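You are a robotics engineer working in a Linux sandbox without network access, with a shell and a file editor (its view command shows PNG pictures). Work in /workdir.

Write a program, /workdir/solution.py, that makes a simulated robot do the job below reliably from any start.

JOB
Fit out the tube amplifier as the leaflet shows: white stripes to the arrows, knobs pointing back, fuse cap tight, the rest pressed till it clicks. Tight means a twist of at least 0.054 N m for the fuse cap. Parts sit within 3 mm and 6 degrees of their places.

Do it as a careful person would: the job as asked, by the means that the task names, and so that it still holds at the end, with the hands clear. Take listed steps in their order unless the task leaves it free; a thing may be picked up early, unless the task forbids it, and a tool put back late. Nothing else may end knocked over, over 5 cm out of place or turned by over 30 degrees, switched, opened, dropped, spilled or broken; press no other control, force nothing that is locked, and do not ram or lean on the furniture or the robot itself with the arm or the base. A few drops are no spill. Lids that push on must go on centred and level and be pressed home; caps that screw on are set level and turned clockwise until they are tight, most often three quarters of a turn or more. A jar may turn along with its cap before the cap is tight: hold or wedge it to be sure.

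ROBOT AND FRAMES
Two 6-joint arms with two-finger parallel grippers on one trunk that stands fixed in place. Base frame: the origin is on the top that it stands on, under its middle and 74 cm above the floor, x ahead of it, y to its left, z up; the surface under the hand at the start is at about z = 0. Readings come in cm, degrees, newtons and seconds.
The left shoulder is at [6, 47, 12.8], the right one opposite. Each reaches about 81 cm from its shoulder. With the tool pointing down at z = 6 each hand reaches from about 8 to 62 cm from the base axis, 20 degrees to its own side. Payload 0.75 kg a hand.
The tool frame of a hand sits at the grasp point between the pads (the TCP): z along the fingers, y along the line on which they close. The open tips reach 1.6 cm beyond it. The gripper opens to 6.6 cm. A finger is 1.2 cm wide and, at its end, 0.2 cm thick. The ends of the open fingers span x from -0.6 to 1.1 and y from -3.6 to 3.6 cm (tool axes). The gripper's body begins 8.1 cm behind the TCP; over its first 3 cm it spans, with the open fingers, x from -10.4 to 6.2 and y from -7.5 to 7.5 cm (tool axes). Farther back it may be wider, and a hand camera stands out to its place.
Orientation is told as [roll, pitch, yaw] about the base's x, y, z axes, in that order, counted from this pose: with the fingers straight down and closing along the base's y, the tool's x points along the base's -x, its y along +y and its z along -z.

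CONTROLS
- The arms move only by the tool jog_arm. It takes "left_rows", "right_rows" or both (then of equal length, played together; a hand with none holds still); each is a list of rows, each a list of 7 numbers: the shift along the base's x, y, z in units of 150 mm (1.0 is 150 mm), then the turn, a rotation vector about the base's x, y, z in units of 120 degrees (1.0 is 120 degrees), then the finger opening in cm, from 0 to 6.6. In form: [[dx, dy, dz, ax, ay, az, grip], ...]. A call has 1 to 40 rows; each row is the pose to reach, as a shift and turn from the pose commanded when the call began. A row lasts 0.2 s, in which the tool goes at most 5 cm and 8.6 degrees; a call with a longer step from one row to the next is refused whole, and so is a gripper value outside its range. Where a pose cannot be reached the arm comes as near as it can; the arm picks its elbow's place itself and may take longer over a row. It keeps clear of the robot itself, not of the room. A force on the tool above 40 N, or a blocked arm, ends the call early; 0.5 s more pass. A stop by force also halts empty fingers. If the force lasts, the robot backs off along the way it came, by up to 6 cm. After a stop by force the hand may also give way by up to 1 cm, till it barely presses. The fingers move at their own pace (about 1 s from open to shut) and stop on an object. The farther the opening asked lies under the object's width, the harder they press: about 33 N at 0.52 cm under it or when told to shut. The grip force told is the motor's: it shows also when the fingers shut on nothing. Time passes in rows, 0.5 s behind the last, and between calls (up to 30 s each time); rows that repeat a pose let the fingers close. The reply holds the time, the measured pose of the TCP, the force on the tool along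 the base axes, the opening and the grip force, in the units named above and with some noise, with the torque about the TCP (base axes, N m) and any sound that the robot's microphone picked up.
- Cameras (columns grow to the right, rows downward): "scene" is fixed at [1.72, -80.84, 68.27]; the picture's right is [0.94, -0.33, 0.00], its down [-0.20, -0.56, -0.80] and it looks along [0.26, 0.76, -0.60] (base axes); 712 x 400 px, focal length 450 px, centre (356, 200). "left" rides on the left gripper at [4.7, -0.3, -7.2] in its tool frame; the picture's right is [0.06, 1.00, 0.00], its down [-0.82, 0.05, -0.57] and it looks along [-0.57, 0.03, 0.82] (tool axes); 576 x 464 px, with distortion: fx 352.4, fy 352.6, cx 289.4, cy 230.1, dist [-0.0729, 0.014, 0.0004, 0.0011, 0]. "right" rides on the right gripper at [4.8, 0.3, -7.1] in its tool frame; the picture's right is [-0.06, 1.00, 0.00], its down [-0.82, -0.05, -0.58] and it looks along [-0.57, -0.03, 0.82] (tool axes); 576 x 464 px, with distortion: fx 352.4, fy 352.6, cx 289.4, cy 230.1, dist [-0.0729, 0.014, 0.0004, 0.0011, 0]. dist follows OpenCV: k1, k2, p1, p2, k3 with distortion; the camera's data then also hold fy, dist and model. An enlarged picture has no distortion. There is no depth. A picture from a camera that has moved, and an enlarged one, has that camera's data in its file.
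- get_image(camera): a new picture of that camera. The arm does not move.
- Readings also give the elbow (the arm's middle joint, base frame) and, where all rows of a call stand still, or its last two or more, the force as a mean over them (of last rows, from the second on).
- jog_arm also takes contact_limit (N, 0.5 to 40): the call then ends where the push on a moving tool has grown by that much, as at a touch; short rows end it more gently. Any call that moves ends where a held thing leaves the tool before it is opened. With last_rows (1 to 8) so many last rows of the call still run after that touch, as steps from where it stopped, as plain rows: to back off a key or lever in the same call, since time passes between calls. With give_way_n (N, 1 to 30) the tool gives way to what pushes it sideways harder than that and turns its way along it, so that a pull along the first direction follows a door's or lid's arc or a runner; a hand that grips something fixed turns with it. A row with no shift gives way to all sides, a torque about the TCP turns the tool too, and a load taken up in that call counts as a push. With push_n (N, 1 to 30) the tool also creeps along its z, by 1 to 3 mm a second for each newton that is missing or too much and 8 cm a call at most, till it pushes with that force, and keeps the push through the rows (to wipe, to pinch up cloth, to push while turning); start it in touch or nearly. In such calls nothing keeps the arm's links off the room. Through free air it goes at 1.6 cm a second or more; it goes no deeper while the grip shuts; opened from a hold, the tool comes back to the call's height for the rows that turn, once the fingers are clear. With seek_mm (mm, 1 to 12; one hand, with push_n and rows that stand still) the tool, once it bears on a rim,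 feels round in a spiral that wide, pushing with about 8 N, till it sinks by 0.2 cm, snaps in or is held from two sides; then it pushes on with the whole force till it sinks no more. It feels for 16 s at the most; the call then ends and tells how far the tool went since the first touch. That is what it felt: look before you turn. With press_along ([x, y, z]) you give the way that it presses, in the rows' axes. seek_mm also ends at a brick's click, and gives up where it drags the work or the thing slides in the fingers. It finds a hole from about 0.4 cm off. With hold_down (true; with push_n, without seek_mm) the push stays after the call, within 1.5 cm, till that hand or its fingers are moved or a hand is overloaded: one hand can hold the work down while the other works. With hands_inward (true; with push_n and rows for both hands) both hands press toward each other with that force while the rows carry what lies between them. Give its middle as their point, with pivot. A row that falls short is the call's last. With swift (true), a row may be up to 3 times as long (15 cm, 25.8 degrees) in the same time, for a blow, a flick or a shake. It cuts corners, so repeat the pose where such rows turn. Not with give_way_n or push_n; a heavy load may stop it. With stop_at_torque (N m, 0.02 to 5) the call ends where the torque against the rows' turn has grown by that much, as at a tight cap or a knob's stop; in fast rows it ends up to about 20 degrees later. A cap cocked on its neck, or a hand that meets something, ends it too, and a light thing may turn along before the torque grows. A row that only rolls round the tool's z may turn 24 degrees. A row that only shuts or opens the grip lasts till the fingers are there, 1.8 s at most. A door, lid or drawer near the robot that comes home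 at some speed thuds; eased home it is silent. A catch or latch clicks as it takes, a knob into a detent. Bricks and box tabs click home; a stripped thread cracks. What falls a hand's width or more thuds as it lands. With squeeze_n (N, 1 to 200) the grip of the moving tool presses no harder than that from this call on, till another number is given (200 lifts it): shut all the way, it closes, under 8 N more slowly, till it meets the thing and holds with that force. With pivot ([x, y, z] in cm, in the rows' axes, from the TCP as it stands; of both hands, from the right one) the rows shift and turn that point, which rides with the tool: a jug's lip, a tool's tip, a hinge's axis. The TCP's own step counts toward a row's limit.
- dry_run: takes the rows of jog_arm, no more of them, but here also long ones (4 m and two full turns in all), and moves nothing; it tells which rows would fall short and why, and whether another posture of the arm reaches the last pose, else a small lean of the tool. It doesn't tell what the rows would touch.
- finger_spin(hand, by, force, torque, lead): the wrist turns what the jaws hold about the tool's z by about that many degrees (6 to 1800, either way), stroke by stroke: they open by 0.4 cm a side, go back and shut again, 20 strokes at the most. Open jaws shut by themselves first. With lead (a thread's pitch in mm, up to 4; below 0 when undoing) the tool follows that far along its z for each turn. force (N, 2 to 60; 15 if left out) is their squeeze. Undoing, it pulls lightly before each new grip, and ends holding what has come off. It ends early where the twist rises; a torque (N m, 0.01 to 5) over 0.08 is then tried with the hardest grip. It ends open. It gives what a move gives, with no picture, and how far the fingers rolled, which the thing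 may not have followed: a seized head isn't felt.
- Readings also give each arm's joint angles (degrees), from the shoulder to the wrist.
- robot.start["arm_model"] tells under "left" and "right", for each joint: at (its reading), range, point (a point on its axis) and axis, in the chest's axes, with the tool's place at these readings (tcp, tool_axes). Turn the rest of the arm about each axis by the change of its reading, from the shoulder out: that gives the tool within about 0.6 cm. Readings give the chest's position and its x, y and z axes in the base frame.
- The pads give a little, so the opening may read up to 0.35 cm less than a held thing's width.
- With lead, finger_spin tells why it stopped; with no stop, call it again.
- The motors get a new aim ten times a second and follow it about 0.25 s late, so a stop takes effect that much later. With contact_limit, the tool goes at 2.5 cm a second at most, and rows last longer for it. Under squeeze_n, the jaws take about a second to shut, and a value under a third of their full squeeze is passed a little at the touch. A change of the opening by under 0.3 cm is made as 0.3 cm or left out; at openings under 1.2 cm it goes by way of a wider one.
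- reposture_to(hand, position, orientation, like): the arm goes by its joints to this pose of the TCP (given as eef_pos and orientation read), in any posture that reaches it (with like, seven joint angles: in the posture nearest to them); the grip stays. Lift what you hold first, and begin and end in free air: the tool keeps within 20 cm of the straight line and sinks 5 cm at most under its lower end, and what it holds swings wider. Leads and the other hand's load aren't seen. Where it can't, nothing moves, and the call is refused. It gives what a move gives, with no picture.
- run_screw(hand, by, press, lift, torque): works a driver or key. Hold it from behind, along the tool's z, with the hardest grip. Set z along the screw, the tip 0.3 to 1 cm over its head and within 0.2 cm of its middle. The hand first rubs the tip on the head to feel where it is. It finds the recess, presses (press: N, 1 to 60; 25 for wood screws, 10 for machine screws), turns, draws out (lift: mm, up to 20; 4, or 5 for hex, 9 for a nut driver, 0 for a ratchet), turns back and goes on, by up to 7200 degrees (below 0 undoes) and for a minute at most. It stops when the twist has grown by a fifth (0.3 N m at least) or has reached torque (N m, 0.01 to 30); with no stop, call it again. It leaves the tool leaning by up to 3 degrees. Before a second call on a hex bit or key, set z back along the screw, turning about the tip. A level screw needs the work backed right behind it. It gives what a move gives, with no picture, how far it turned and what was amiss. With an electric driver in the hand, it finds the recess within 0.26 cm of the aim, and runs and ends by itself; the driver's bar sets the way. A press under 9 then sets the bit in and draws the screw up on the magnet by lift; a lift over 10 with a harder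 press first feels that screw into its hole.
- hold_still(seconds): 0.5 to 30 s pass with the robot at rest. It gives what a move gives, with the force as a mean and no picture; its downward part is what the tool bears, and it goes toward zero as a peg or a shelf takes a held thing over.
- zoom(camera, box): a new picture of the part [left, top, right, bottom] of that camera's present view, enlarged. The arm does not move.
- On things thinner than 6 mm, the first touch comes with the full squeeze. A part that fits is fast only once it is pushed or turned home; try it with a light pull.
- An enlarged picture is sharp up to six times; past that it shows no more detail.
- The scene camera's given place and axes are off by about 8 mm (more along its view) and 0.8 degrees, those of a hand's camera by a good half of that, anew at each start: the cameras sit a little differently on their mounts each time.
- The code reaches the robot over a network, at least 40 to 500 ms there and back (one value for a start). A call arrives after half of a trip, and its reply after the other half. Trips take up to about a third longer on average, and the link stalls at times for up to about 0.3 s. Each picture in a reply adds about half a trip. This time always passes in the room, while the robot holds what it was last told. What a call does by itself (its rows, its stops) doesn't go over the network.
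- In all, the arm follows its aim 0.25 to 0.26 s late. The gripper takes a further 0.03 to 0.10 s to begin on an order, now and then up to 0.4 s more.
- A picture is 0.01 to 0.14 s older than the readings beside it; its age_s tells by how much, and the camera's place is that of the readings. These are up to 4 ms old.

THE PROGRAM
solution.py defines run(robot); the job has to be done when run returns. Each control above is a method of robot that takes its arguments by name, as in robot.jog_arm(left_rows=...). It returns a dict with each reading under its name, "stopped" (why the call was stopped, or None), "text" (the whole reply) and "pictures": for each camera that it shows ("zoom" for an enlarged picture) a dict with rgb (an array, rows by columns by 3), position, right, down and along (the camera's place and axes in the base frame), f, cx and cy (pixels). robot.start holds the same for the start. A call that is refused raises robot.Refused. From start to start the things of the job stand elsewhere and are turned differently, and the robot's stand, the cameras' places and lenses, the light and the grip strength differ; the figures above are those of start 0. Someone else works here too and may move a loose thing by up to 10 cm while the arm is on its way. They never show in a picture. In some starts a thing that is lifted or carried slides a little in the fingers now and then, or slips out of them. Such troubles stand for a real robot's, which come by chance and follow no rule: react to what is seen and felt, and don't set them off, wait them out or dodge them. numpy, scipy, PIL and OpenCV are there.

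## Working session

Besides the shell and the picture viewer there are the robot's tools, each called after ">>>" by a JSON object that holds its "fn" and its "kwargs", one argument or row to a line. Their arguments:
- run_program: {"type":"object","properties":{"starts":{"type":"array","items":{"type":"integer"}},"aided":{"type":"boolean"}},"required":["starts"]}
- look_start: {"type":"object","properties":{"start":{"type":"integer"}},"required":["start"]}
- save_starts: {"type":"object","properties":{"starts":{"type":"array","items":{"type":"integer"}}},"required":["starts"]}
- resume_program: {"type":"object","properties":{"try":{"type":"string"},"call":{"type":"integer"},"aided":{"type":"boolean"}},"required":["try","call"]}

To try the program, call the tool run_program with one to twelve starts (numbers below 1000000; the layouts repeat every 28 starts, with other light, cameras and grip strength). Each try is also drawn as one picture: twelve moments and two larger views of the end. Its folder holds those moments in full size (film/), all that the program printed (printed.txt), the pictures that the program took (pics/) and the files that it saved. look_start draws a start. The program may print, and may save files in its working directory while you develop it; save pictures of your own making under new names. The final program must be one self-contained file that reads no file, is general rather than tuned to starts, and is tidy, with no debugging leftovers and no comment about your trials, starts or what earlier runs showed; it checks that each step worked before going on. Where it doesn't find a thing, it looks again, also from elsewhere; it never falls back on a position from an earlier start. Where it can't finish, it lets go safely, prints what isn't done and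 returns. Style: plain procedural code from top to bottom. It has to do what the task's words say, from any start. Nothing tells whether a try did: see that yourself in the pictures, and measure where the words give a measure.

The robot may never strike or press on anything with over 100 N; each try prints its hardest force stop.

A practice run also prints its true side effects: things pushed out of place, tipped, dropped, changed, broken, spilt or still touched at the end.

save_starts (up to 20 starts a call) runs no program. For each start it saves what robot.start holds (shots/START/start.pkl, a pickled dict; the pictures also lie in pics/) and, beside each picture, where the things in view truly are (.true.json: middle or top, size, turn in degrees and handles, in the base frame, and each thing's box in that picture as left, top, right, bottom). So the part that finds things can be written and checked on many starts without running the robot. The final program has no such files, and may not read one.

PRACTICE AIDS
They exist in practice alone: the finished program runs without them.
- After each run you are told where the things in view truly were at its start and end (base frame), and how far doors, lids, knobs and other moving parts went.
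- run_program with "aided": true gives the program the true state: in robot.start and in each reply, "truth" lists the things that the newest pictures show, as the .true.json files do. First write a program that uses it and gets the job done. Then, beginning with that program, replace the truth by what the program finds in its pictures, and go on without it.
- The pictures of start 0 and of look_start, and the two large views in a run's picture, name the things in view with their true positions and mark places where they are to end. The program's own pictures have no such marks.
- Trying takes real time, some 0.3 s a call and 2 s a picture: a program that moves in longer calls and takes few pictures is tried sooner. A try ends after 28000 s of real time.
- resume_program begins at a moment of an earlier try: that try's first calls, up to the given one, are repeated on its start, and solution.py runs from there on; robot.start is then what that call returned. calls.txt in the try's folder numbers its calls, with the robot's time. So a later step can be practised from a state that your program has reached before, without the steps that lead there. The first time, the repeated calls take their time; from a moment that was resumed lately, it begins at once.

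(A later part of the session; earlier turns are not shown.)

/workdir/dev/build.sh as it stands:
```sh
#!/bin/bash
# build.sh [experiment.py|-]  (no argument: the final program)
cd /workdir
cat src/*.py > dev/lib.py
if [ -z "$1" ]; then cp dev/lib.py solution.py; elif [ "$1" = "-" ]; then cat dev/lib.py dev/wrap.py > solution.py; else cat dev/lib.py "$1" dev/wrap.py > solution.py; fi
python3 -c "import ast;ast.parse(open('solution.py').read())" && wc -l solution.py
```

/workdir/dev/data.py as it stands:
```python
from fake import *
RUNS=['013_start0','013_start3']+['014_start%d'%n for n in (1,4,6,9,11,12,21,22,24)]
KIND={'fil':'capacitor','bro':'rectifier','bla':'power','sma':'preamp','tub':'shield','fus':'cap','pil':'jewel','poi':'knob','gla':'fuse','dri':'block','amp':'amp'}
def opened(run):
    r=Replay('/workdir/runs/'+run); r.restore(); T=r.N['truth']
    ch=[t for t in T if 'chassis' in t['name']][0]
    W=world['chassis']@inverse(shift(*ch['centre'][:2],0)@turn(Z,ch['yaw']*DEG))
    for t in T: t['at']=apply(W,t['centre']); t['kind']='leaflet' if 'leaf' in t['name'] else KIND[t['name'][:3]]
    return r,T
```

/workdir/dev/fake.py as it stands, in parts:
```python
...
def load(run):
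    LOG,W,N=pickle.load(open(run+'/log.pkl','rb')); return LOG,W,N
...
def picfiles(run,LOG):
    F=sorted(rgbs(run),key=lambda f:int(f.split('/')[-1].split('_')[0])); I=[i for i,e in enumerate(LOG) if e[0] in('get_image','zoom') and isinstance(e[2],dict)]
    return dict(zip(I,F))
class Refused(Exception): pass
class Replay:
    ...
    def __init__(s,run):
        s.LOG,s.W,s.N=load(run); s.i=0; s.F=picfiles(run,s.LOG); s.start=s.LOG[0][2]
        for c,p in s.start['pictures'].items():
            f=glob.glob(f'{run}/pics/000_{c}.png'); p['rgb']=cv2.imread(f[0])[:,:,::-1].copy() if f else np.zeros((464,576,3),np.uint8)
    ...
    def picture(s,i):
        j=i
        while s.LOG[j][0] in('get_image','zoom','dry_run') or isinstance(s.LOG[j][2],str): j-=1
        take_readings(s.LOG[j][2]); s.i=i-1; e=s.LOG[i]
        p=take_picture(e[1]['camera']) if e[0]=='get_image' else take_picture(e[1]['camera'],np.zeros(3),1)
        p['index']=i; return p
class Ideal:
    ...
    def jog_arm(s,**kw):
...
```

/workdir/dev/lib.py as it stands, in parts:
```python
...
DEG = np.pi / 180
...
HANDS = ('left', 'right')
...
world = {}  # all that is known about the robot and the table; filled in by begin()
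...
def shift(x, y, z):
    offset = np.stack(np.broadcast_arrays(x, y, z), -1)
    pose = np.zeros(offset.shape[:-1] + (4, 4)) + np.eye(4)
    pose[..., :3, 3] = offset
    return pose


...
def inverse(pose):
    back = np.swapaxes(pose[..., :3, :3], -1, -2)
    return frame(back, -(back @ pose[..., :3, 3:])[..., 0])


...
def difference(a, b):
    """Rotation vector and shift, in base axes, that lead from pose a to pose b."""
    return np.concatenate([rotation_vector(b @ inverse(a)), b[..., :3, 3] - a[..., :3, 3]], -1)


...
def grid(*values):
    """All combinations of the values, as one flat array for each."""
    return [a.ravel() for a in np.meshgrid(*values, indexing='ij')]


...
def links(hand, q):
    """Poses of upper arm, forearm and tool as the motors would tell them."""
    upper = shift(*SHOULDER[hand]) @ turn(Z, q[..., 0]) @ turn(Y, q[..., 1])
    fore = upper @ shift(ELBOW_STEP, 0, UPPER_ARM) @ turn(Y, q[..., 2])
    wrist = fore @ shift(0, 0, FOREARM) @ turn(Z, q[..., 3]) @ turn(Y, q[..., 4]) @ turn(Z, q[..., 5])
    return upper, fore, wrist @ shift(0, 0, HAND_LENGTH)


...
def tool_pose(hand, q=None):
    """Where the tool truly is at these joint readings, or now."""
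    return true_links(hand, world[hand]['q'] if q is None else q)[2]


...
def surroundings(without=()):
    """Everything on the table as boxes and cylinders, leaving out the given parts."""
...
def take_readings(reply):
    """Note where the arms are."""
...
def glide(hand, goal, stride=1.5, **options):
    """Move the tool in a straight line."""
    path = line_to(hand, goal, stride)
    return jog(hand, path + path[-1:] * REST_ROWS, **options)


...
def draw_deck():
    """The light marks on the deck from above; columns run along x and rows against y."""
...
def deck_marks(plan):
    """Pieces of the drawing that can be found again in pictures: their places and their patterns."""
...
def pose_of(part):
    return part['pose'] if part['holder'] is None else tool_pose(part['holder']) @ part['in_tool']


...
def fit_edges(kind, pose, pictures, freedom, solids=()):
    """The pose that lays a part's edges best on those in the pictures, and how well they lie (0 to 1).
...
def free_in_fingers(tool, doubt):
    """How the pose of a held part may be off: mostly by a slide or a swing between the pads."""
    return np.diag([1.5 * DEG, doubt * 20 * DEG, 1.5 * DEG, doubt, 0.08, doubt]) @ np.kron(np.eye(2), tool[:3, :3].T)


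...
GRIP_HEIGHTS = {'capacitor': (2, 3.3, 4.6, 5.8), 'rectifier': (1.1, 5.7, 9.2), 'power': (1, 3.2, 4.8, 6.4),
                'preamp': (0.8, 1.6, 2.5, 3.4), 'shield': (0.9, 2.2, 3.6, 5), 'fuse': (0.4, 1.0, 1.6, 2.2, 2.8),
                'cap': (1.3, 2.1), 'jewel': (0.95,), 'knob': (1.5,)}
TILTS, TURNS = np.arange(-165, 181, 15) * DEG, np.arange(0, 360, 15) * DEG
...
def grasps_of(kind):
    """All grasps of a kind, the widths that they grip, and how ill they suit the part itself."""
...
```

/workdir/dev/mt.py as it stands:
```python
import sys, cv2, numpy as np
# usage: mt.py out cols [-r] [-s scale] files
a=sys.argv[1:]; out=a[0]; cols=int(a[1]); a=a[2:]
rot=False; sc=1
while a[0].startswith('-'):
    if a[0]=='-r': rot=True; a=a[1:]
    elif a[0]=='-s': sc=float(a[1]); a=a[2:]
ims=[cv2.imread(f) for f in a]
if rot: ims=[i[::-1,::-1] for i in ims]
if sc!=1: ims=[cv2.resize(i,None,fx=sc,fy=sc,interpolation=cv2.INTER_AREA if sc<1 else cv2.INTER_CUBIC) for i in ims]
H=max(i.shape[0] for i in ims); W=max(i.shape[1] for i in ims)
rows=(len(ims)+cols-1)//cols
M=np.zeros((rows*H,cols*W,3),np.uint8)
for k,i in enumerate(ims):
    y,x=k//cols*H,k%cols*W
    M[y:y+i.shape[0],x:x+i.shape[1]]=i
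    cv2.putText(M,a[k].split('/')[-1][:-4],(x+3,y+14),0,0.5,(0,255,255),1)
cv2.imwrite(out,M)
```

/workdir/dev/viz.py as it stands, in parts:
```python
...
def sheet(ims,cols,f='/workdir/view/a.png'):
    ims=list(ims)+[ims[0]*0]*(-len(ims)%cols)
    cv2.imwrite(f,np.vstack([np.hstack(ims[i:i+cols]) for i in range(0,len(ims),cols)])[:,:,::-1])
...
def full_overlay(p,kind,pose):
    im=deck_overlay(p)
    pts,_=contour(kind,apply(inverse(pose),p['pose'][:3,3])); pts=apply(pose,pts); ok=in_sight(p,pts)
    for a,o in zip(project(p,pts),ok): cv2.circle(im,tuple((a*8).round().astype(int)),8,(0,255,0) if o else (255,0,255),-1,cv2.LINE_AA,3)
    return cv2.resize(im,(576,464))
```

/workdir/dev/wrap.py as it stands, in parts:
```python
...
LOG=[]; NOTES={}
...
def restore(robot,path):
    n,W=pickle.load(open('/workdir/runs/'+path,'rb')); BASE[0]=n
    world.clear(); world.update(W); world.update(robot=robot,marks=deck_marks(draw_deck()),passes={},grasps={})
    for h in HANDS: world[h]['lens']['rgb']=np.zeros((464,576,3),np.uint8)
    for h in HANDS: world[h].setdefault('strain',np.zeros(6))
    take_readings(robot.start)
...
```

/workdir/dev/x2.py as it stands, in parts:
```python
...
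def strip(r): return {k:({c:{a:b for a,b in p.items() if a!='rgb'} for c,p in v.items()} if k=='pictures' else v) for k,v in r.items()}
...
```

>>> {"fn": "resume_program", "kwargs": {
  "try": "016_start0",
  "call": 86,
  "aided": true
}}

```text
start 0: the program ran to its end; ended at 854 s after 289 calls; force stops 0; side effects: none; picture: runs/022_start0/film.png
truly, at the start (base frame, cm): amplifier chassis middle [26.2, -7.9, 5.9], turned -90.0 degrees; filter capacitor middle [3.2, 14.8, 1.8], turned 171.0 degrees; brown-based rectifier tube middle [29.6, 37.3, 2.1], turned -75.0 degrees; black-based power tube middle [44.5, 12.7, 1.6], turned 1.0 degrees; black-based power tube middle [43.8, -3.6, 1.6], turned -173.0 degrees; small preamp tube middle [23.8, 42.3, 1.0], turned 7.0 degrees; small preamp tube middle [42.8, 29.4, 1.0], turned 47.0 degrees; tube shield middle [27.4, -33.0, 1.4], turned 84.0 degrees; tube shield middle [37.3, -44.6, 1.4], turned -74.0 degrees; fuse cap middle [18.7, -37.1, 1.4], turned 50.0 degrees; pilot lamp jewel middle [4.3, -12.3, 0.9], turned 55.0 degrees; pointer knob middle [41.9, -19.4, 1.0], turned 128.0 degrees; pointer knob middle [17.4, -30.4, 1.0], turned -108.0 degrees; drilled tube block middle [29.0, 24.5, 1.0], turned -90.0 degrees; amplifier leaflet middle [59.9, -2.6, 13.3], turned -89.0 degrees
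truly, at the end (base frame, cm): amplifier chassis middle [26.2, -7.9, 5.9], turned -90.0 degrees; filter capacitor middle [30.5, -14.0, 7.0], turned 42.0 degrees; brown-based rectifier tube middle [23.1, -36.1, 2.1], turned 13.0 degrees; black-based power tube middle [20.9, -10.0, 6.8], turned 86.0 degrees; black-based power tube middle [45.4, -4.5, 1.6], turned -15.0 degrees; small preamp tube middle [29.9, 43.7, 1.1], turned 97.0 degrees; small preamp tube middle [42.8, 29.4, 1.0], turned 47.0 degrees; tube shield middle [20.6, -39.0, 1.4], turned -16.0 degrees; tube shield middle [37.3, -44.6, 1.4], turned -74.0 degrees; fuse cap middle [17.0, -37.8, 1.4], turned 60.0 degrees; pilot lamp jewel middle [4.3, -12.3, 0.9], turned 55.0 degrees; pointer knob middle [41.9, -19.4, 1.0], turned 128.0 degrees; pointer knob middle [17.4, -30.4, 1.0], turned -108.0 degrees; amplifier leaflet middle [59.9, -2.6, 13.3], turned -89.0 degrees; drilled tube block middle [29.0, 24.5, 1.0], turned -90.0 degrees
.0), np.float64(0.0)] 3.0 [30.04 11.6  16.44]
  relook rectifier 0.75 [0.06 0.03 0.07]
  width 3.37 3.0733339888883426
  held (np.float32(0.4773044), None) [-0.61 -5.46  0.77  0.6  -0.25  0.26] (array([-0.43, -0.41, -0.08]), 2, -91.0)
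checkpoint hover1 call 233
   1.68:0 1.43:-0(0.20) 1.38:7(0.21) 1.38:8(0.08) 1.37:13 1.37:16 1.37:18 1.37:25 1.38:29 1.36:33(0.19)
  end (array([ -3.1, -15.4,  -9.1]), 84, 13.0)
checkpoint job2 call 259
== 2 power
  rest fit 0.69 (array([-0.16, -0.14, -0.04]), 91, 1.0)
  pick left [np.float64(1.0), np.float64(-90.0), np.float64(270.0)] 3.7
  relook power 0.72 [-0.03  0.02  0.04]
  width 3.15 3.28
  held (np.float32(0.7002092), None) [-1.16  0.21 -0.41 -0.02 -0.06  0.24]
  pass right [np.float64(6.4), np.float64(0.0), np.float64(0.0)] 2.9 [24.77  1.06 16.83]
  relook power 0.71 [-0.    0.16  0.15]
  width 2.98 3.094541856814453
  held (np.float32(0.707859), np.float64(-0.09346398020124747)) [-0.15  1.38 -4.99  0.15 -0.05 -0.15] (array([-0.17, -0.02,  0.01]), 1, -97.0)
checkpoint hover2 call 320
   1.59:0 1.43:0(0.08) 1.37:6(0.18) 1.37:6(0.14) 1.41:11(0.11) 1.41:13(0.12) 1.40:18(0.12) 1.40:24(0.11) 1.37:31(0.12) 1.37:30(0.12) 1.34:30(0.08) 1.32:36(0.10)
  end (array([-5.3 , -2.5 , -3.25]), 91, 86.0)
checkpoint job3 call 345
== 3 power
  rest fit 0.7 (array([-0.26, -0.19, -0.03]), 91, -173.0)
  pick right [np.float64(1.0), np.float64(-90.0), np.float64(0.0)] 3.9
  relook power 0.68 [-0.04  0.02 -0.01]
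  width 3.15 3.28
  [289 jog_arm] stopped in row 7 (right hand): the held thing left the tool; the commanded pose is now the measured one 
Traceback (most recent call last):
  File "solution.py", line 1784, in run
    try: _main(Proxy(robot))
         ~~~~~^^^^^^^^^^^^^^
  File "solution.py", line 1753, in experiment
    trial(n)
    ~~~~~^^^
  File "solution.py", line 1726, in trial
    hand_over(part,to_go)
    ~~~~~~~~~^^^^^^^^^^^^
  File "solution.py", line 1704, in hand_over
    reach_for(giver, place @ inverse(part['in_tool']))
    ~~~~~~~~~^^^^^^^^^^^^^^^^^^^^^^^^^^^^^^^^^^^^^^^^^
  File "solution.py", line 1620, in reach_for
    travel(hand, q)
    ~~~~~~^^^^^^^^^
  File "solution.py", line 441, in travel
    follow(hand, way)
    ~~~~~~^^^^^^^^^^^
  File "solution.py", line 378, in follow
    raise Setback(f"the {hand} arm was stopped: {reply['stopped']}")
<run_path>.Setback: the right arm was stopped: stopped in row 7 (right hand): the held thing left the tool; the commanded pose is now the measured one

calls 290 cpu 21
```

```bash
cd /workdir && head -32 runs/022_start0/printed.txt | sed 's/np.float64//g; s/np.float32//g'; ls runs/022_start0/pics | grep png | tail -62 | tr '\n' ' '
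```

```text
checkpoint job0 call 86
== 0 capacitor
  rest fit 0.85 (array([-0.06,  0.15,  0.06]), 90, 171.0)
  pick left [(4.6), (90.0), (90.0)] 4.1
  relook capacitor 0.86 [ 0.01 -0.01  0.03]
  width 3.34 3.46
  held ((0.8315733), (-0.04999044701940375)) [ 2.4  -0.29 -1.37  0.18  0.03  0.06]
  pass right [(5.8), (0.0), (0.0)] 3.3 [30.7   6.98 17.97]
  relook capacitor 0.89 [0.02 0.18 0.02]
  width 3.35 3.46
  held ((0.7769614), (-0.0869718688124231)) [-0.16 -0.44 -4.31  0.02 -0.39  0.06] (array([-0.35, -0.08,  0.  ]), 1, -95.0)
checkpoint hover0 call 148
   1.64:0(0.11) 1.53:1 1.34:5(0.13) 1.34:6(0.14) 1.33:12(0.12) 1.33:16(0.12) 1.33:20(0.11) 1.32:21(0.08) 1.32:26(0.07) 1.28:32(0.07) 1.20:32(0.22) 0.96:32(0.09)
  end (array([-2.7,  3.9, -2.4]), 90, 43.0)
checkpoint job1 call 177
== 1 rectifier
  rest fit 0.71 (array([ 0.06, -0.14,  0.04]), 84, -75.0)
  pick left [(5.7), (90.0), (90.0)] 3.6
  relook rectifier 0.73 [ 0.08  0.08 -0.04]
  width 4.25 4.34
  held ((0.75337565), (-0.024040855062672343)) [-0.67  1.02 -1.09  0.19  0.01  0.14]
  pass right [(9.2), (0.0), (0.0)] 3.0 [30.04 11.6  16.44]
  relook rectifier 0.75 [0.06 0.03 0.07]
  width 3.37 3.0733339888883426
  held ((0.4773044), None) [-0.61 -5.46  0.77  0.6  -0.25  0.26] (array([-0.43, -0.41, -0.08]), 2, -91.0)
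checkpoint hover1 call 233
   1.68:0 1.43:-0(0.20) 1.38:7(0.21) 1.38:8(0.08) 1.37:13 1.37:16 1.37:18 1.37:25 1.38:29 1.36:33(0.19)
  end (array([ -3.1, -15.4,  -9.1]), 84, 13.0)
checkpoint job2 call 259
== 2 power
  rest fit 0.69 (array([-0.16, -0.14, -0.04]), 91, 1.0)
  pick left [(1.0), (-90.0), (270.0)] 3.7
117_zoom.png 119_zoom.png 123_zoom.png 139_zoom.png 141_zoom.png 142_zoom.png 151_zoom.png 176_zoom.png 183_zoom.png 184_zoom.png 204_zoom.png 208_zoom.png 218_zoom.png 221_zoom.png 224_zoom.png 235_zoom.png 238_zoom.png 239_zoom.png 248_zoom.png 271_zoom.png 275_zoom.png 276_zoom.png 294_zoom.png 299_zoom.png 307_zoom.png 310_zoom.png 315_zoom.png 328_zoom.png 331_zoom.png 332_zoom.png 340_zoom.png 361_zoom.png 368_zoom.png 369_zoom.png 386_zoom.png 390_zoom.png 399_zoom.png 401_zoom.png 403_zoom.png 406_zoom.png 412_zoom.png 416_zoom.png 
```

```bash
cd /workdir && rm -f view/a.png; P=runs/022_start0/pics; python3 dev/mt.py view/a.png 5 -s 0.66 $P/176_zoom.png $P/183_zoom.png $P/184_zoom.png $P/204_zoom.png $P/208_zoom.png $P/248_zoom.png $P/271_zoom.png $P/275_zoom.png $P/276_zoom.png $P/294_zoom.png $P/361_zoom.png $P/368_zoom.png $P/369_zoom.png $P/386_zoom.png $P/412_zoom.png
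```

```text
(no output)
```

View /workdir/view/a.png

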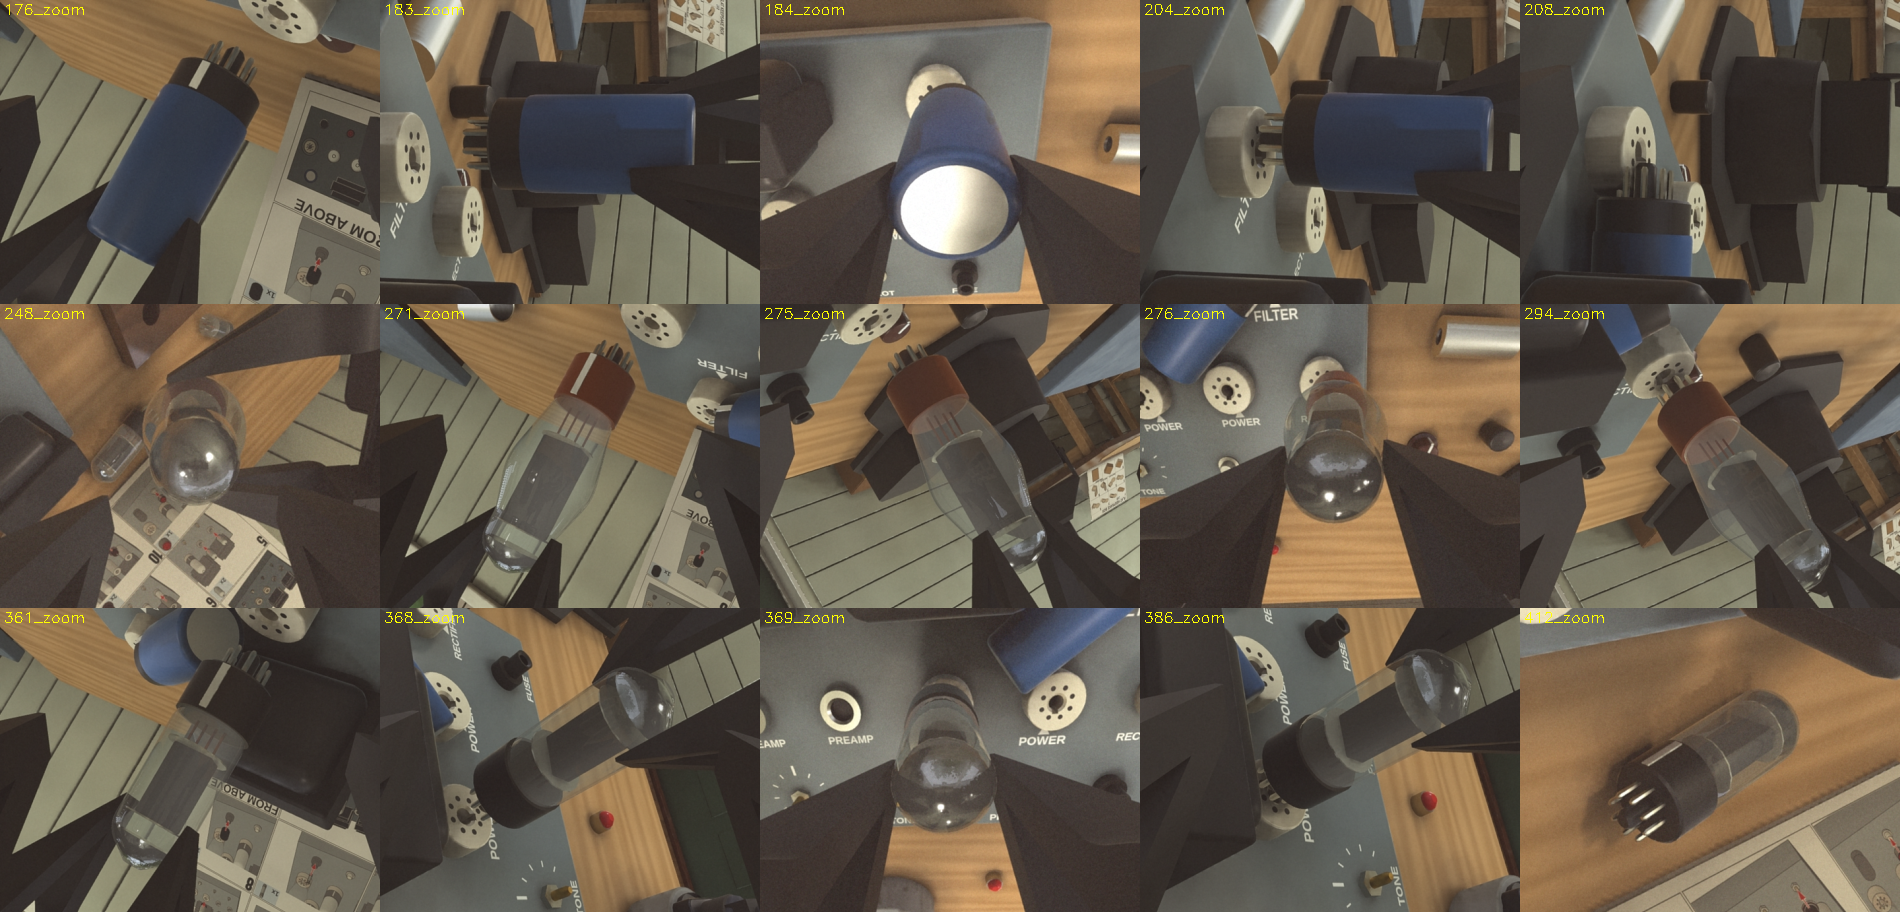

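```bash
cd /workdir && cat >> dev/data.py <<'E'
def at_checkpoint(run,name):
    """Replay of a (possibly resumed) run, with the world of a checkpoint; gives replay, LOG index of the checkpoint"""
    r=Replay('/workdir/runs/'+run); n,W=pickle.load(open(f'/workdir/runs/{run}/cp_{name}.pkl','rb'))
    world.clear(); world.update(W); world.update(robot=r,marks=deck_marks(draw_deck()),passes={},grasps={})
    for h in HANDS: world[h]['lens']['rgb']=np.zeros((464,576,3),np.uint8)
    total=len(open(f'/workdir/runs/{run}/calls.txt').read().strip().split('\n')); base=total-(len(r.LOG)-1)
    return r,n-base
E
python3 - <<'E'
p='/workdir/dev/fake.py'; s=open(p).read()
s=s.replace("    return dict(zip(I,F))","    return dict(zip(I,F[len(F)-len(I):]))")
s=s.replace("for c,p in s.start['pictures'].items():","for c,p in s.start.get('pictures',{}).items():")
open(p,'w').write(s)
E
tail -2 runs/022_start0/calls.txt; head -2 runs/022_start0/calls.txt
cat > dev/t33.py <<'E'
from viz import *
ims=[]
for name in ('hover0','hover2'):
    r,n=at_checkpoint('022_start0',name); I=[i for i in r.F if i<=n][-3:]; part=[p for p in world['parts'] if p['holder']][0]
    P=[r.picture(i) for i in I]; pose=pose_of(part)
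    for p in P: print(p['hand'],p['pose'][:3,3],p['pose'][:3,2],(p['q']/DEG).round())
    ims+=[full_overlay(p,part['kind'],pose) for p in P]
sheet(ims,3)
E
rm -f view/a.png; cd dev && OMP_NUM_THREADS=1 python3 t33.py
```

```text
374 851.2 s jog_arm
375 853.9 s jog_arm
1 2.3 s jog_arm
2 4.9 s jog_arm
left [16.49 -8.59 15.65] [ 0.9  -0.43 -0.06] [ -82.   31.   79.   60.   34. -109.]
left [50.8   0.09 16.93] [-0.78 -0.6  -0.16] [ -38.   50.   57.  -89.   66. -155.]
right [ 37.36 -18.42  23.08] [-0.58  0.03 -0.81] [  48.    7.   94.   -3.   80. -135.]
left [ 9.46  2.4  16.41] [ 0.9  -0.43 -0.05] [ -90.   11.  110.   75.   37. -131.]
left [40.17  1.24 22.36] [-0.77 -0.31 -0.55] [ -41.   38.   73.  -79.   79. -116.]
right [30.54 -7.34 23.91] [-0.57  0.04 -0.82] [  64.   17.   79.   -3.   84. -118.]
```

View /workdir/view/a.png

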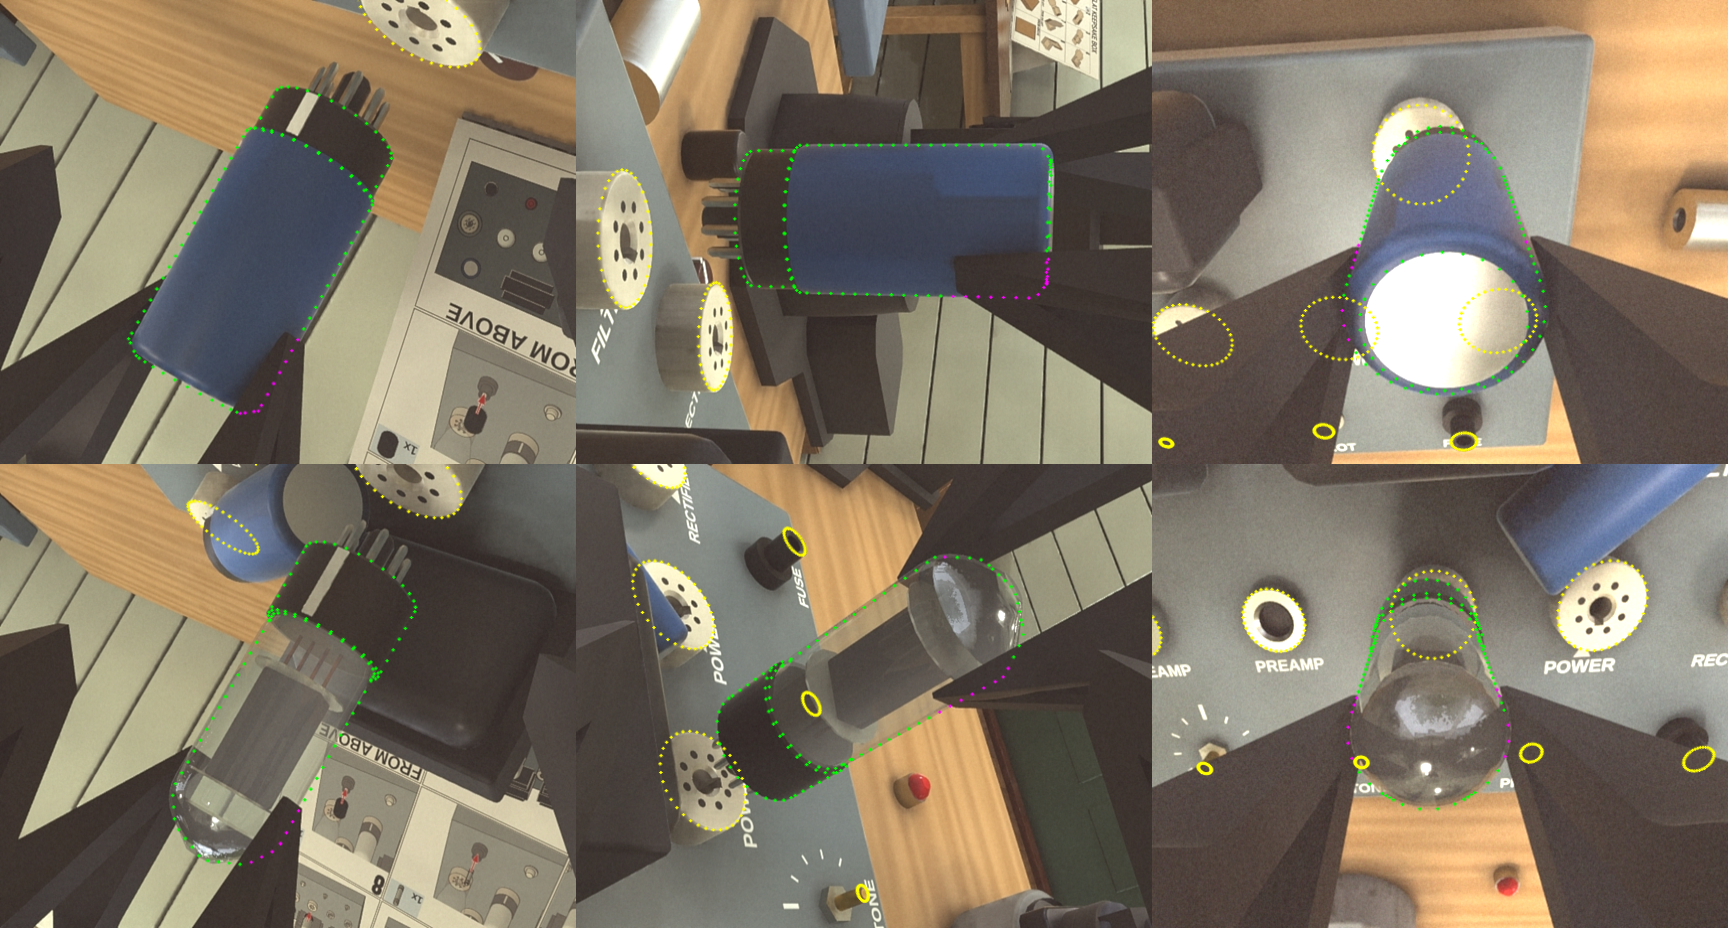

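```bash
cd /workdir && cat > dev/e9.py <<'E'
def experiment(robot):
    restore(robot,'016_start0/cp_hover.pkl')
    h='right'; glide(h,shift(0,0,4)@tool_pose(h)); q0=world[h]['q']; qc=q0.copy(); D=[]; t0=LOG[-1][2]['time_s']
    def go(c,n):
        nonlocal qc
        new=q0+np.array([1,-1,1,1,1,1])*c*DEG; d=difference(links(h,qc)[2],links(h,new)[2]); qc=new
        r=take_readings(robot.jog_arm(right_rows=[np.r_[d[3:]/15,d[:3]/120/DEG,0].tolist()]*n))
        D.append(np.r_[r['time_s']-t0,c,(world[h]['q']-q0)/DEG*[1,-1,1,1,1,1]])
    for c in (2,0):
        for n in (3,3,10,40): go(c,n)
    for c in np.r_[np.arange(.2,1.7,.2),np.arange(1.4,-.1,-.2)]: go(c,3)
    go(1.6,3); go(1.2,3); go(1.2,40)
    print(np.array(D))
E
dev/build.sh dev/e9.py
```

```text
1790 solution.py
```

>>> {"fn": "resume_program", "kwargs": {
  "try": "016_start0",
  "call": 144
}}

```text
start 0: the program ran to its end; ended at 417 s after 28 calls; force stops 0; side effects: amp can is still touched; picture: runs/023_start0/film.png
truly, at the start (base frame, cm): amplifier chassis middle [26.2, -7.9, 5.9], turned -90.0 degrees; filter capacitor middle [3.2, 14.8, 1.8], turned 171.0 degrees; brown-based rectifier tube middle [29.6, 37.3, 2.1], turned -75.0 degrees; black-based power tube middle [44.5, 12.7, 1.6], turned 1.0 degrees; black-based power tube middle [43.8, -3.6, 1.6], turned -173.0 degrees; small preamp tube middle [23.8, 42.3, 1.0], turned 7.0 degrees; small preamp tube middle [42.8, 29.4, 1.0], turned 47.0 degrees; tube shield middle [27.4, -33.0, 1.4], turned 84.0 degrees; tube shield middle [37.3, -44.6, 1.4], turned -74.0 degrees; fuse cap middle [18.7, -37.1, 1.4], turned 50.0 degrees; pilot lamp jewel middle [4.3, -12.3, 0.9], turned 55.0 degrees; pointer knob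 middle [41.9, -19.4, 1.0], turned 128.0 degrees; pointer knob middle [17.4, -30.4, 1.0], turned -108.0 degrees; drilled tube block middle [29.0, 24.5, 1.0], turned -90.0 degrees; amplifier leaflet middle [59.9, -2.6, 13.3], turned -89.0 degrees
truly, at the end (base frame, cm): amplifier chassis middle [26.2, -7.9, 5.9], turned -90.0 degrees; filter capacitor middle [31.3, -18.0, 17.0], turned -93.0 degrees; brown-based rectifier tube middle [29.6, 37.3, 2.1], turned -75.0 degrees; black-based power tube middle [44.5, 12.7, 1.6], turned 1.0 degrees; black-based power tube middle [43.8, -3.6, 1.6], turned -173.0 degrees; small preamp tube middle [23.8, 42.3, 1.0], turned 7.0 degrees; tube shield middle [27.4, -33.0, 1.4], turned 84.0 degrees; tube shield middle [37.3, -44.6, 1.4], turned -74.0 degrees; fuse cap middle [18.7, -37.1, 1.4], turned 50.0 degrees; pilot lamp jewel middle [4.3, -12.3, 0.9], turned 55.0 degrees; pointer knob middle [41.9, -19.4, 1.0], turned 128.0 degrees; pointer knob middle [17.4, -30.4, 1.0], turned -108.0 degrees; amplifier leaflet middle [59.9, -2.6, 13.3], turned -89.0 degrees
[[ 1.3   2.    2.15  2.01  0.79  1.8   2.37  1.96]
 [ 2.5   2.    2.15  2.03  0.82  1.8   2.36  1.97]
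 [ 5.2   2.    2.17  2.1   0.91  1.8   2.34  1.98]
 [13.9   2.    2.21  2.25  1.06  1.8   2.33  2.03]
 [15.2   0.    0.35  0.86 -0.32  0.14  0.49  0.31]
 [16.4   0.    0.31  0.87 -0.33  0.2   0.43  0.26]
 [19.1   0.    0.33  0.85 -0.39  0.13  0.41  0.29]
 [27.7   0.    0.32  0.81 -0.54  0.13  0.38  0.28]
 [29.    0.2   0.33  0.77 -0.59  0.13  0.39  0.29]
 [30.3   0.4   0.35  0.76 -0.57  0.42  0.78  0.28]
 [31.5   0.6   0.74  0.75 -0.59  0.43  0.93  0.57]
 [32.8   0.8   0.75  0.82 -0.27  0.93  0.9   0.65]
 [34.    1.    0.94  1.02 -0.02  0.87  1.06  0.84]
 [35.3   1.2   1.1   1.27  0.31  1.38  1.33  0.97]
 [36.6   1.4   1.31  1.46  0.4   1.39  1.43  1.17]
 [37.8   1.6   1.63  1.7   0.64  1.4   1.57  1.49]
 [39.1   1.4   1.66  1.72  0.67  1.4   1.57  1.51]
 [40.4   1.2   1.54  1.72  0.66  1.4   1.58  1.4 ]
 [41.6   1.    1.53  1.79  0.68  1.11  1.49  1.4 ]
 [42.9   0.8   1.22  1.78  0.67  1.01  0.86  1.22]
 [44.2   0.6   0.96  1.74  0.42  1.    0.92  0.85]
 [45.4   0.4   0.76  1.63  0.32  0.7   0.62  0.68]
 [46.7   0.2   0.45  1.44  0.13  0.7   0.62  0.46]
 [47.9   0.    0.43  1.31  0.02  0.41  0.18  0.37]
 [49.2   1.6   1.61  1.82  0.76  1.4   1.58  1.47]
 [50.5   1.2   1.45  1.84  0.74  1.18  1.56  1.41]
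 [59.1   1.2   1.44  1.81  0.59  1.18  1.53  1.41]]
calls 29 cpu 0
```

```bash
cd /workdir && cat > dev/e9.py <<'E'
def experiment(robot):
    restore(robot,'016_start0/cp_hover.pkl')
    h='right'; glide(h,shift(0,0,4)@tool_pose(h)); q0=world[h]['q']; qc=q0.copy()
    def go(c,m,n=3):
        nonlocal qc
        new=q0+np.array(m)*c*DEG; d=difference(links(h,qc)[2],links(h,new)[2]); qc=new
        r=take_readings(robot.jog_arm(right_rows=[np.r_[d[3:]/15,d[:3]/120/DEG,0].tolist()]*n))
        return np.r_[c,(world[h]['q']-q0)/DEG]
    cs=np.r_[np.arange(0,1.7,.1),np.arange(1.5,-.01,-.1)]
    for m in ([1,1,1,0,0,0],[0,0,0,1,1,1]):
        D=np.array([go(c,m) for c in cs])
        for d in D.T: print(' '.join(f'{100*x:.0f}' for x in d))
E
dev/build.sh dev/e9.py
```

```text
1789 solution.py
```

>>> {"fn": "resume_program", "kwargs": {
  "try": "016_start0",
  "call": 144
}}

```text
start 0: the program ran to its end; ended at 441 s after 67 calls; force stops 0; side effects: amp can is still touched; picture: runs/024_start0/film.png
truly, at the start (base frame, cm): amplifier chassis middle [26.2, -7.9, 5.9], turned -90.0 degrees; filter capacitor middle [3.2, 14.8, 1.8], turned 171.0 degrees; brown-based rectifier tube middle [29.6, 37.3, 2.1], turned -75.0 degrees; black-based power tube middle [44.5, 12.7, 1.6], turned 1.0 degrees; black-based power tube middle [43.8, -3.6, 1.6], turned -173.0 degrees; small preamp tube middle [23.8, 42.3, 1.0], turned 7.0 degrees; small preamp tube middle [42.8, 29.4, 1.0], turned 47.0 degrees; tube shield middle [27.4, -33.0, 1.4], turned 84.0 degrees; tube shield middle [37.3, -44.6, 1.4], turned -74.0 degrees; fuse cap middle [18.7, -37.1, 1.4], turned 50.0 degrees; pilot lamp jewel middle [4.3, -12.3, 0.9], turned 55.0 degrees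; pointer knob middle [41.9, -19.4, 1.0], turned 128.0 degrees; pointer knob middle [17.4, -30.4, 1.0], turned -108.0 degrees; drilled tube block middle [29.0, 24.5, 1.0], turned -90.0 degrees; amplifier leaflet middle [59.9, -2.6, 13.3], turned -89.0 degrees
truly, at the end (base frame, cm): amplifier chassis middle [26.2, -7.9, 5.9], turned -90.0 degrees; filter capacitor middle [33.0, -17.9, 16.7], turned -93.0 degrees; brown-based rectifier tube middle [29.6, 37.3, 2.1], turned -75.0 degrees; black-based power tube middle [44.5, 12.7, 1.6], turned 1.0 degrees; black-based power tube middle [43.8, -3.6, 1.6], turned -173.0 degrees; small preamp tube middle [23.8, 42.3, 1.0], turned 7.0 degrees; tube shield middle [27.4, -33.0, 1.4], turned 84.0 degrees; tube shield middle [37.3, -44.6, 1.4], turned -74.0 degrees; fuse cap middle [18.7, -37.1, 1.4], turned 50.0 degrees; pilot lamp jewel middle [4.3, -12.3, 0.9], turned 55.0 degrees; pointer knob middle [41.9, -19.4, 1.0], turned 128.0 degrees; pointer knob middle [17.4, -30.4, 1.0], turned -108.0 degrees; amplifier leaflet middle [59.9, -2.6, 13.3], turned -89.0 degrees
0 10 20 30 40 50 60 70 80 90 100 110 120 130 140 150 160 150 140 130 120 110 100 90 80 70 60 50 40 30 20 10 -0
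-0 1 11 25 30 39 53 59 67 69 84 84 97 100 118 125 137 139 137 138 141 137 136 131 104 99 100 79 79 73 61 54 46
-7 -8 -11 -11 -14 -17 -12 -12 -17 -12 -10 -10 -9 -7 -1 28 31 30 34 34 32 34 32 29 31 27 28 23 17 26 11 11 -1
2 -10 -14 -18 -17 -14 -22 -20 1 -5 3 8 30 48 60 70 70 75 72 73 74 70 69 67 60 46 30 28 8 -36 -36 -42 -45
-0 -7 -14 -7 -14 -7 -14 -14 -6 -6 -7 1 1 15 8 16 10 10 9 9 2 9 9 -5 9 -6 -5 -6 -6 -6 -7 -7 -7
-8 11 11 37 33 -3 7 5 39 39 16 18 8 2 -8 30 21 17 16 14 9 17 35 12 15 20 35 14 25 60 33 38 26
0 1 11 14 19 19 23 19 16 18 14 14 17 19 19 13 17 18 17 17 21 17 15 12 4 9 9 9 9 11 10 13 15
0 10 20 30 40 50 60 70 80 90 100 110 120 130 140 150 160 150 140 130 120 110 100 90 80 70 60 50 40 30 20 10 -0
45 44 40 39 41 34 35 38 33 34 38 34 35 35 36 34 32 32 33 30 29 29 32 32 31 30 29 31 27 25 25 28 25
1 -11 -12 -12 -18 -21 -26 -24 -28 -29 -28 -27 -33 -33 -33 -35 -35 -36 -41 -46 -45 -42 -44 -44 -45 -47 -46 -48 -52 -52 -52 -53 -50
-55 -46 -50 -55 -55 -53 -51 -57 -58 -61 -68 -71 -66 -68 -77 -74 -77 -79 -79 -75 -80 -87 -85 -86 -84 -83 -87 -83 -83 -83 -85 -81 -87
-7 -7 14 14 7 35 36 52 59 59 54 83 82 82 85 155 155 155 120 126 126 126 116 87 87 87 87 58 35 35 35 -1 6
33 23 34 40 39 40 84 90 88 92 149 150 138 140 178 174 177 179 179 173 177 181 118 104 104 104 107 92 60 60 61 39 45
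14 13 7 16 18 19 19 70 75 86 108 123 124 124 154 158 156 156 159 156 155 154 160 131 130 110 109 83 61 59 59 65 11
calls 68 cpu 1
```

```bash
cd /workdir && cat > dev/t33.py <<'E'
from viz import *
ims=[]
r,n=at_checkpoint('022_start0','hover1'); I=[i for i in r.F if i<=n][-3:]; part=[p for p in world['parts'] if p['holder']][0]
P=[r.picture(i) for i in I]; pose=pose_of(part); k=part['kind']
ims+=[full_overlay(p,k,pose) for p in P]
tool=tool_pose('right'); nominal=tool@inverse(grasps_of(k)[0][np.flatnonzero((np.c_[(*grid(GRIP_HEIGHTS[k],TILTS,TURNS),)]==(9.2,0,0)).all(1))[0]])
for s in range(3):
    q,f=fit_edges(k,nominal,P,free_in_fingers(tool,.3),surroundings()); print(f,difference(nominal,q)/[DEG,DEG,DEG,1,1,1])
    q,f=fit_edges(k,q,P,free_in_fingers(tool,.3),surroundings()); print('  ',f,difference(nominal,q)/[DEG,DEG,DEG,1,1,1])
ims+=[full_overlay(p,k,q) for p in P]
sheet(ims,3)
E
rm -f view/a.png; cd dev && OMP_NUM_THREADS=1 python3 t33.py
```

```text
0.71902126 [-1.4   1.51  0.29 -0.25 -0.14  0.2 ]
   0.7155391 [-1.34  1.56  0.22 -0.26 -0.14  0.19]
0.7167735 [-1.34  1.4   0.07 -0.24 -0.14  0.2 ]
   0.71549684 [-1.37  1.58  0.06 -0.26 -0.14  0.19]
0.71813905 [-1.42  1.46 -0.11 -0.24 -0.15  0.2 ]
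   0.716422 [-1.39  1.48 -0.26 -0.25 -0.14  0.18]
```

View /workdir/view/a.png

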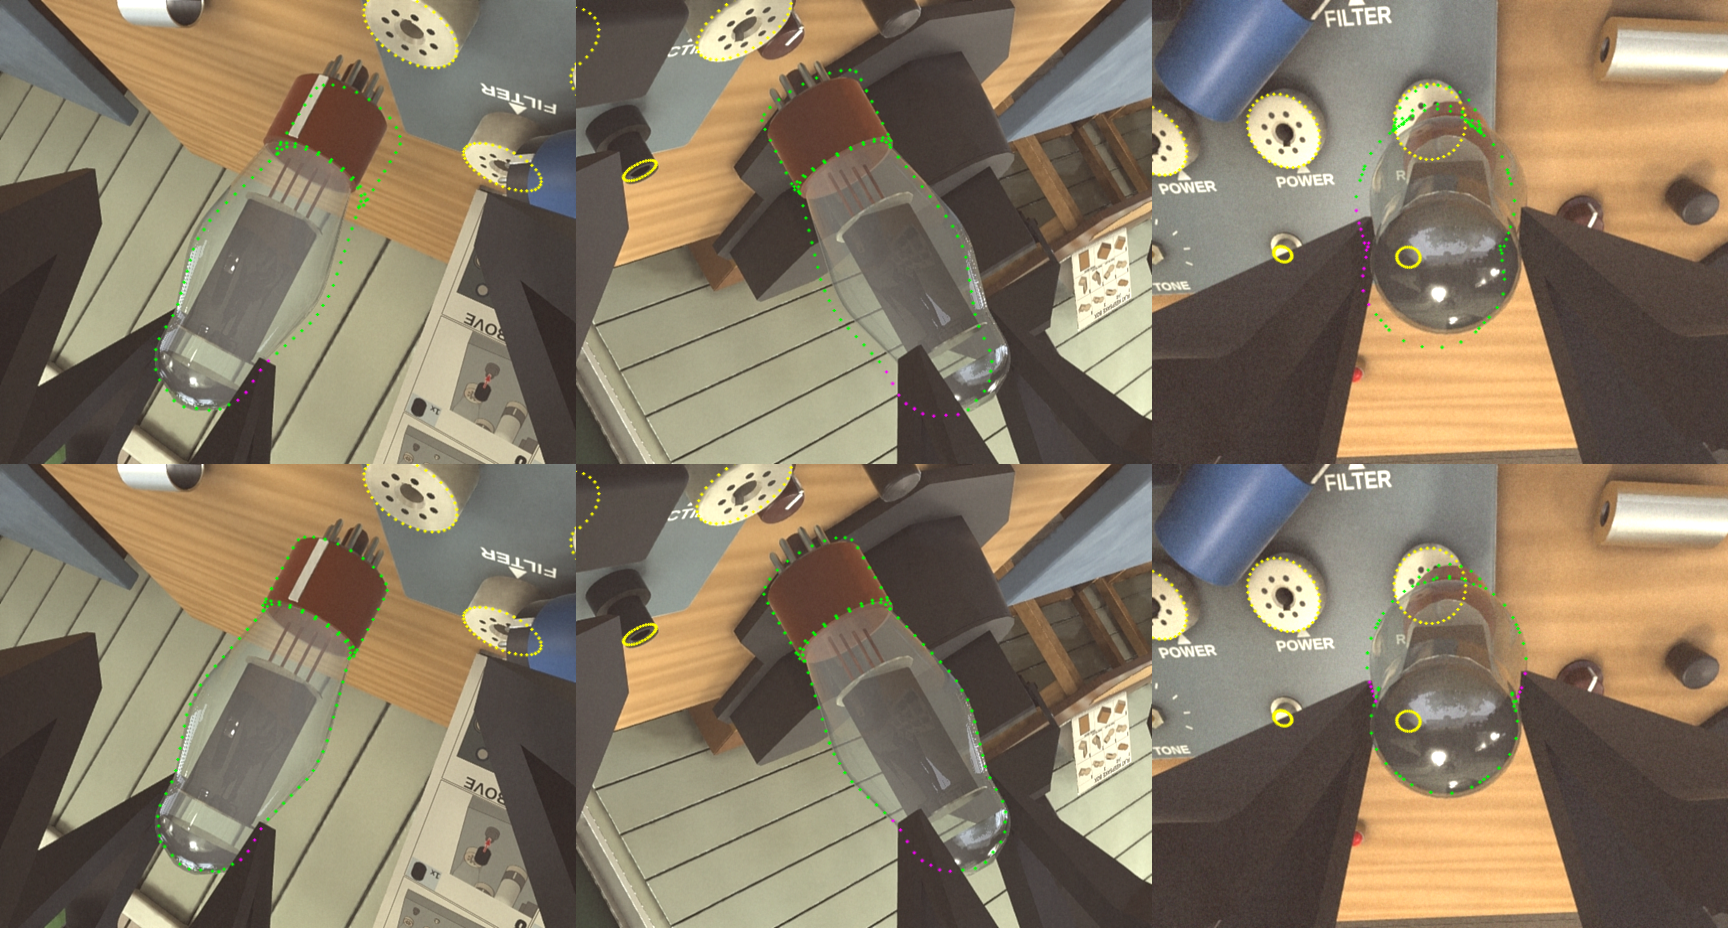

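```bash
cd /workdir && cat > dev/t34.py <<'E'
from data import *
r,n=at_checkpoint('022_start0','hover1')
for i in range(n-16,n+9):
    name,kw,rep=r.LOG[i]; h=[k[:5] for k in kw if k.endswith('_rows')]
    print(i,name,h,len(kw.get('left_rows',kw.get('right_rows',[]))),rep.get('time_s'),rep.get('right_eef_pos'),rep.get('right_orientation'),rep.get('right_joint angles'))
E
cd dev && OMP_NUM_THREADS=1 python3 t34.py
```

```text
131 jog_arm ['left_'] 3 487.8 [25.35, 6.29, 23.2] [46.7, -16.5, -26.1] [77.3, 14.5, 0.0, 83.3, -32.4, 41.8, 112.7]
132 jog_arm ['left_'] 11 490.7 [25.35, 6.31, 23.28] [46.8, -16.5, -26.1] [77.3, 14.4, 0.0, 83.2, -32.4, 41.8, 112.6]
133 jog_arm ['left_'] 16 494.6 [25.31, 6.32, 23.36] [46.9, -16.5, -26.1] [77.3, 14.4, 0.0, 83.1, -32.4, 41.8, 112.6]
134 jog_arm ['left_'] 7 496.7 [25.31, 6.32, 23.4] [47.0, -16.5, -26.1] [77.3, 14.4, 0.0, 83.1, -32.4, 41.8, 112.6]
135 jog_arm ['left_'] 3 498.2 [25.33, 6.31, 23.43] [47.0, -16.5, -26.1] [77.3, 14.4, 0.0, 83.1, -32.4, 41.8, 112.6]
136 jog_arm ['right'] 20 503.0 [22.82, -2.83, 25.55] [-14.0, -29.2, 84.3] [72.6, 1.9, 0.0, 88.3, -9.4, 59.0, -5.4]
137 jog_arm ['right'] 12 506.0 [24.65, -14.49, 24.28] [-15.1, 2.6, 120.0] [65.9, -4.4, 0.0, 93.7, -11.1, 80.1, -53.6]
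138 jog_arm ['right'] 14 509.5 [26.13, -21.0, 19.29] [2.0, 2.3, -177.1] [54.1, -5.3, 0.0, 103.0, -3.1, 82.4, -128.4]
139 jog_arm ['left_'] 8 511.9 [26.11, -21.03, 19.28] [2.0, 2.3, -177.1] [54.1, -5.3, 0.0, 103.0, -3.1, 82.4, -128.4]
140 jog_arm ['left_'] 28 518.2 [26.09, -21.09, 19.25] [2.0, 2.2, -177.1] [54.1, -5.4, 0.0, 103.1, -3.1, 82.4, -128.4]
141 jog_arm ['left_'] 10 520.9 [26.08, -21.11, 19.25] [2.0, 2.2, -177.1] [54.0, -5.4, 0.0, 103.2, -3.1, 82.4, -128.4]
142 zoom [] 0 None None None None
143 jog_arm ['left_'] 11 524.1 [26.08, -21.13, 19.25] [2.0, 2.2, -177.1] [54.0, -5.5, 0.0, 103.2, -3.1, 82.4, -128.4]
144 jog_arm ['left_'] 19 528.6 [26.07, -21.15, 19.27] [2.0, 2.2, -177.1] [54.0, -5.5, 0.0, 103.2, -3.0, 82.4, -128.4]
145 jog_arm ['left_'] 15 532.2 [26.07, -21.16, 19.27] [2.0, 2.2, -177.1] [54.0, -5.5, 0.0, 103.3, -3.0, 82.5, -128.5]
146 zoom [] 0 None None None None
147 zoom [] 0 None None None None
148 jog_arm ['right'] 8 535.2 [26.53, -20.92, 17.56] [1.1, -3.1, -177.9] [50.8, -2.4, 0.0, 103.0, 1.6, 82.3, -131.6]
149 jog_arm ['right'] 5 536.8 [26.64, -21.26, 17.52] [1.4, -3.2, -177.9] [50.4, -2.6, 0.0, 103.3, 1.5, 82.4, -132.0]
150 jog_arm ['right'] 5 538.5 [26.59, -21.38, 17.64] [1.2, -3.5, -178.3] [50.1, -2.8, 0.0, 103.4, 1.9, 82.7, -131.9]
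151 jog_arm ['right'] 5 540.1 [26.69, -21.5, 17.67] [1.4, -3.2, -178.3] [50.1, -2.9, 0.0, 103.4, 1.5, 82.7, -131.9]
152 jog_arm ['right'] 5 541.8 [26.58, -21.36, 17.73] [1.3, -3.3, -178.2] [50.3, -2.9, 0.0, 103.3, 1.6, 82.7, -131.8]
153 jog_arm ['right'] 5 543.5 [26.71, -21.28, 17.75] [1.0, -2.7, -178.1] [50.4, -2.9, 0.0, 103.3, 1.3, 82.3, -131.8]
154 jog_arm ['right'] 5 545.1 [26.63, -21.35, 17.78] [1.3, -3.0, -178.1] [50.4, -2.9, 0.0, 103.3, 1.4, 82.6, -131.8]
155 jog_arm ['right'] 4 546.6 [26.57, -21.22, 17.51] [0.9, -3.3, -178.0] [50.3, -2.8, 0.0, 103.5, 1.8, 82.1, -132.1]
```

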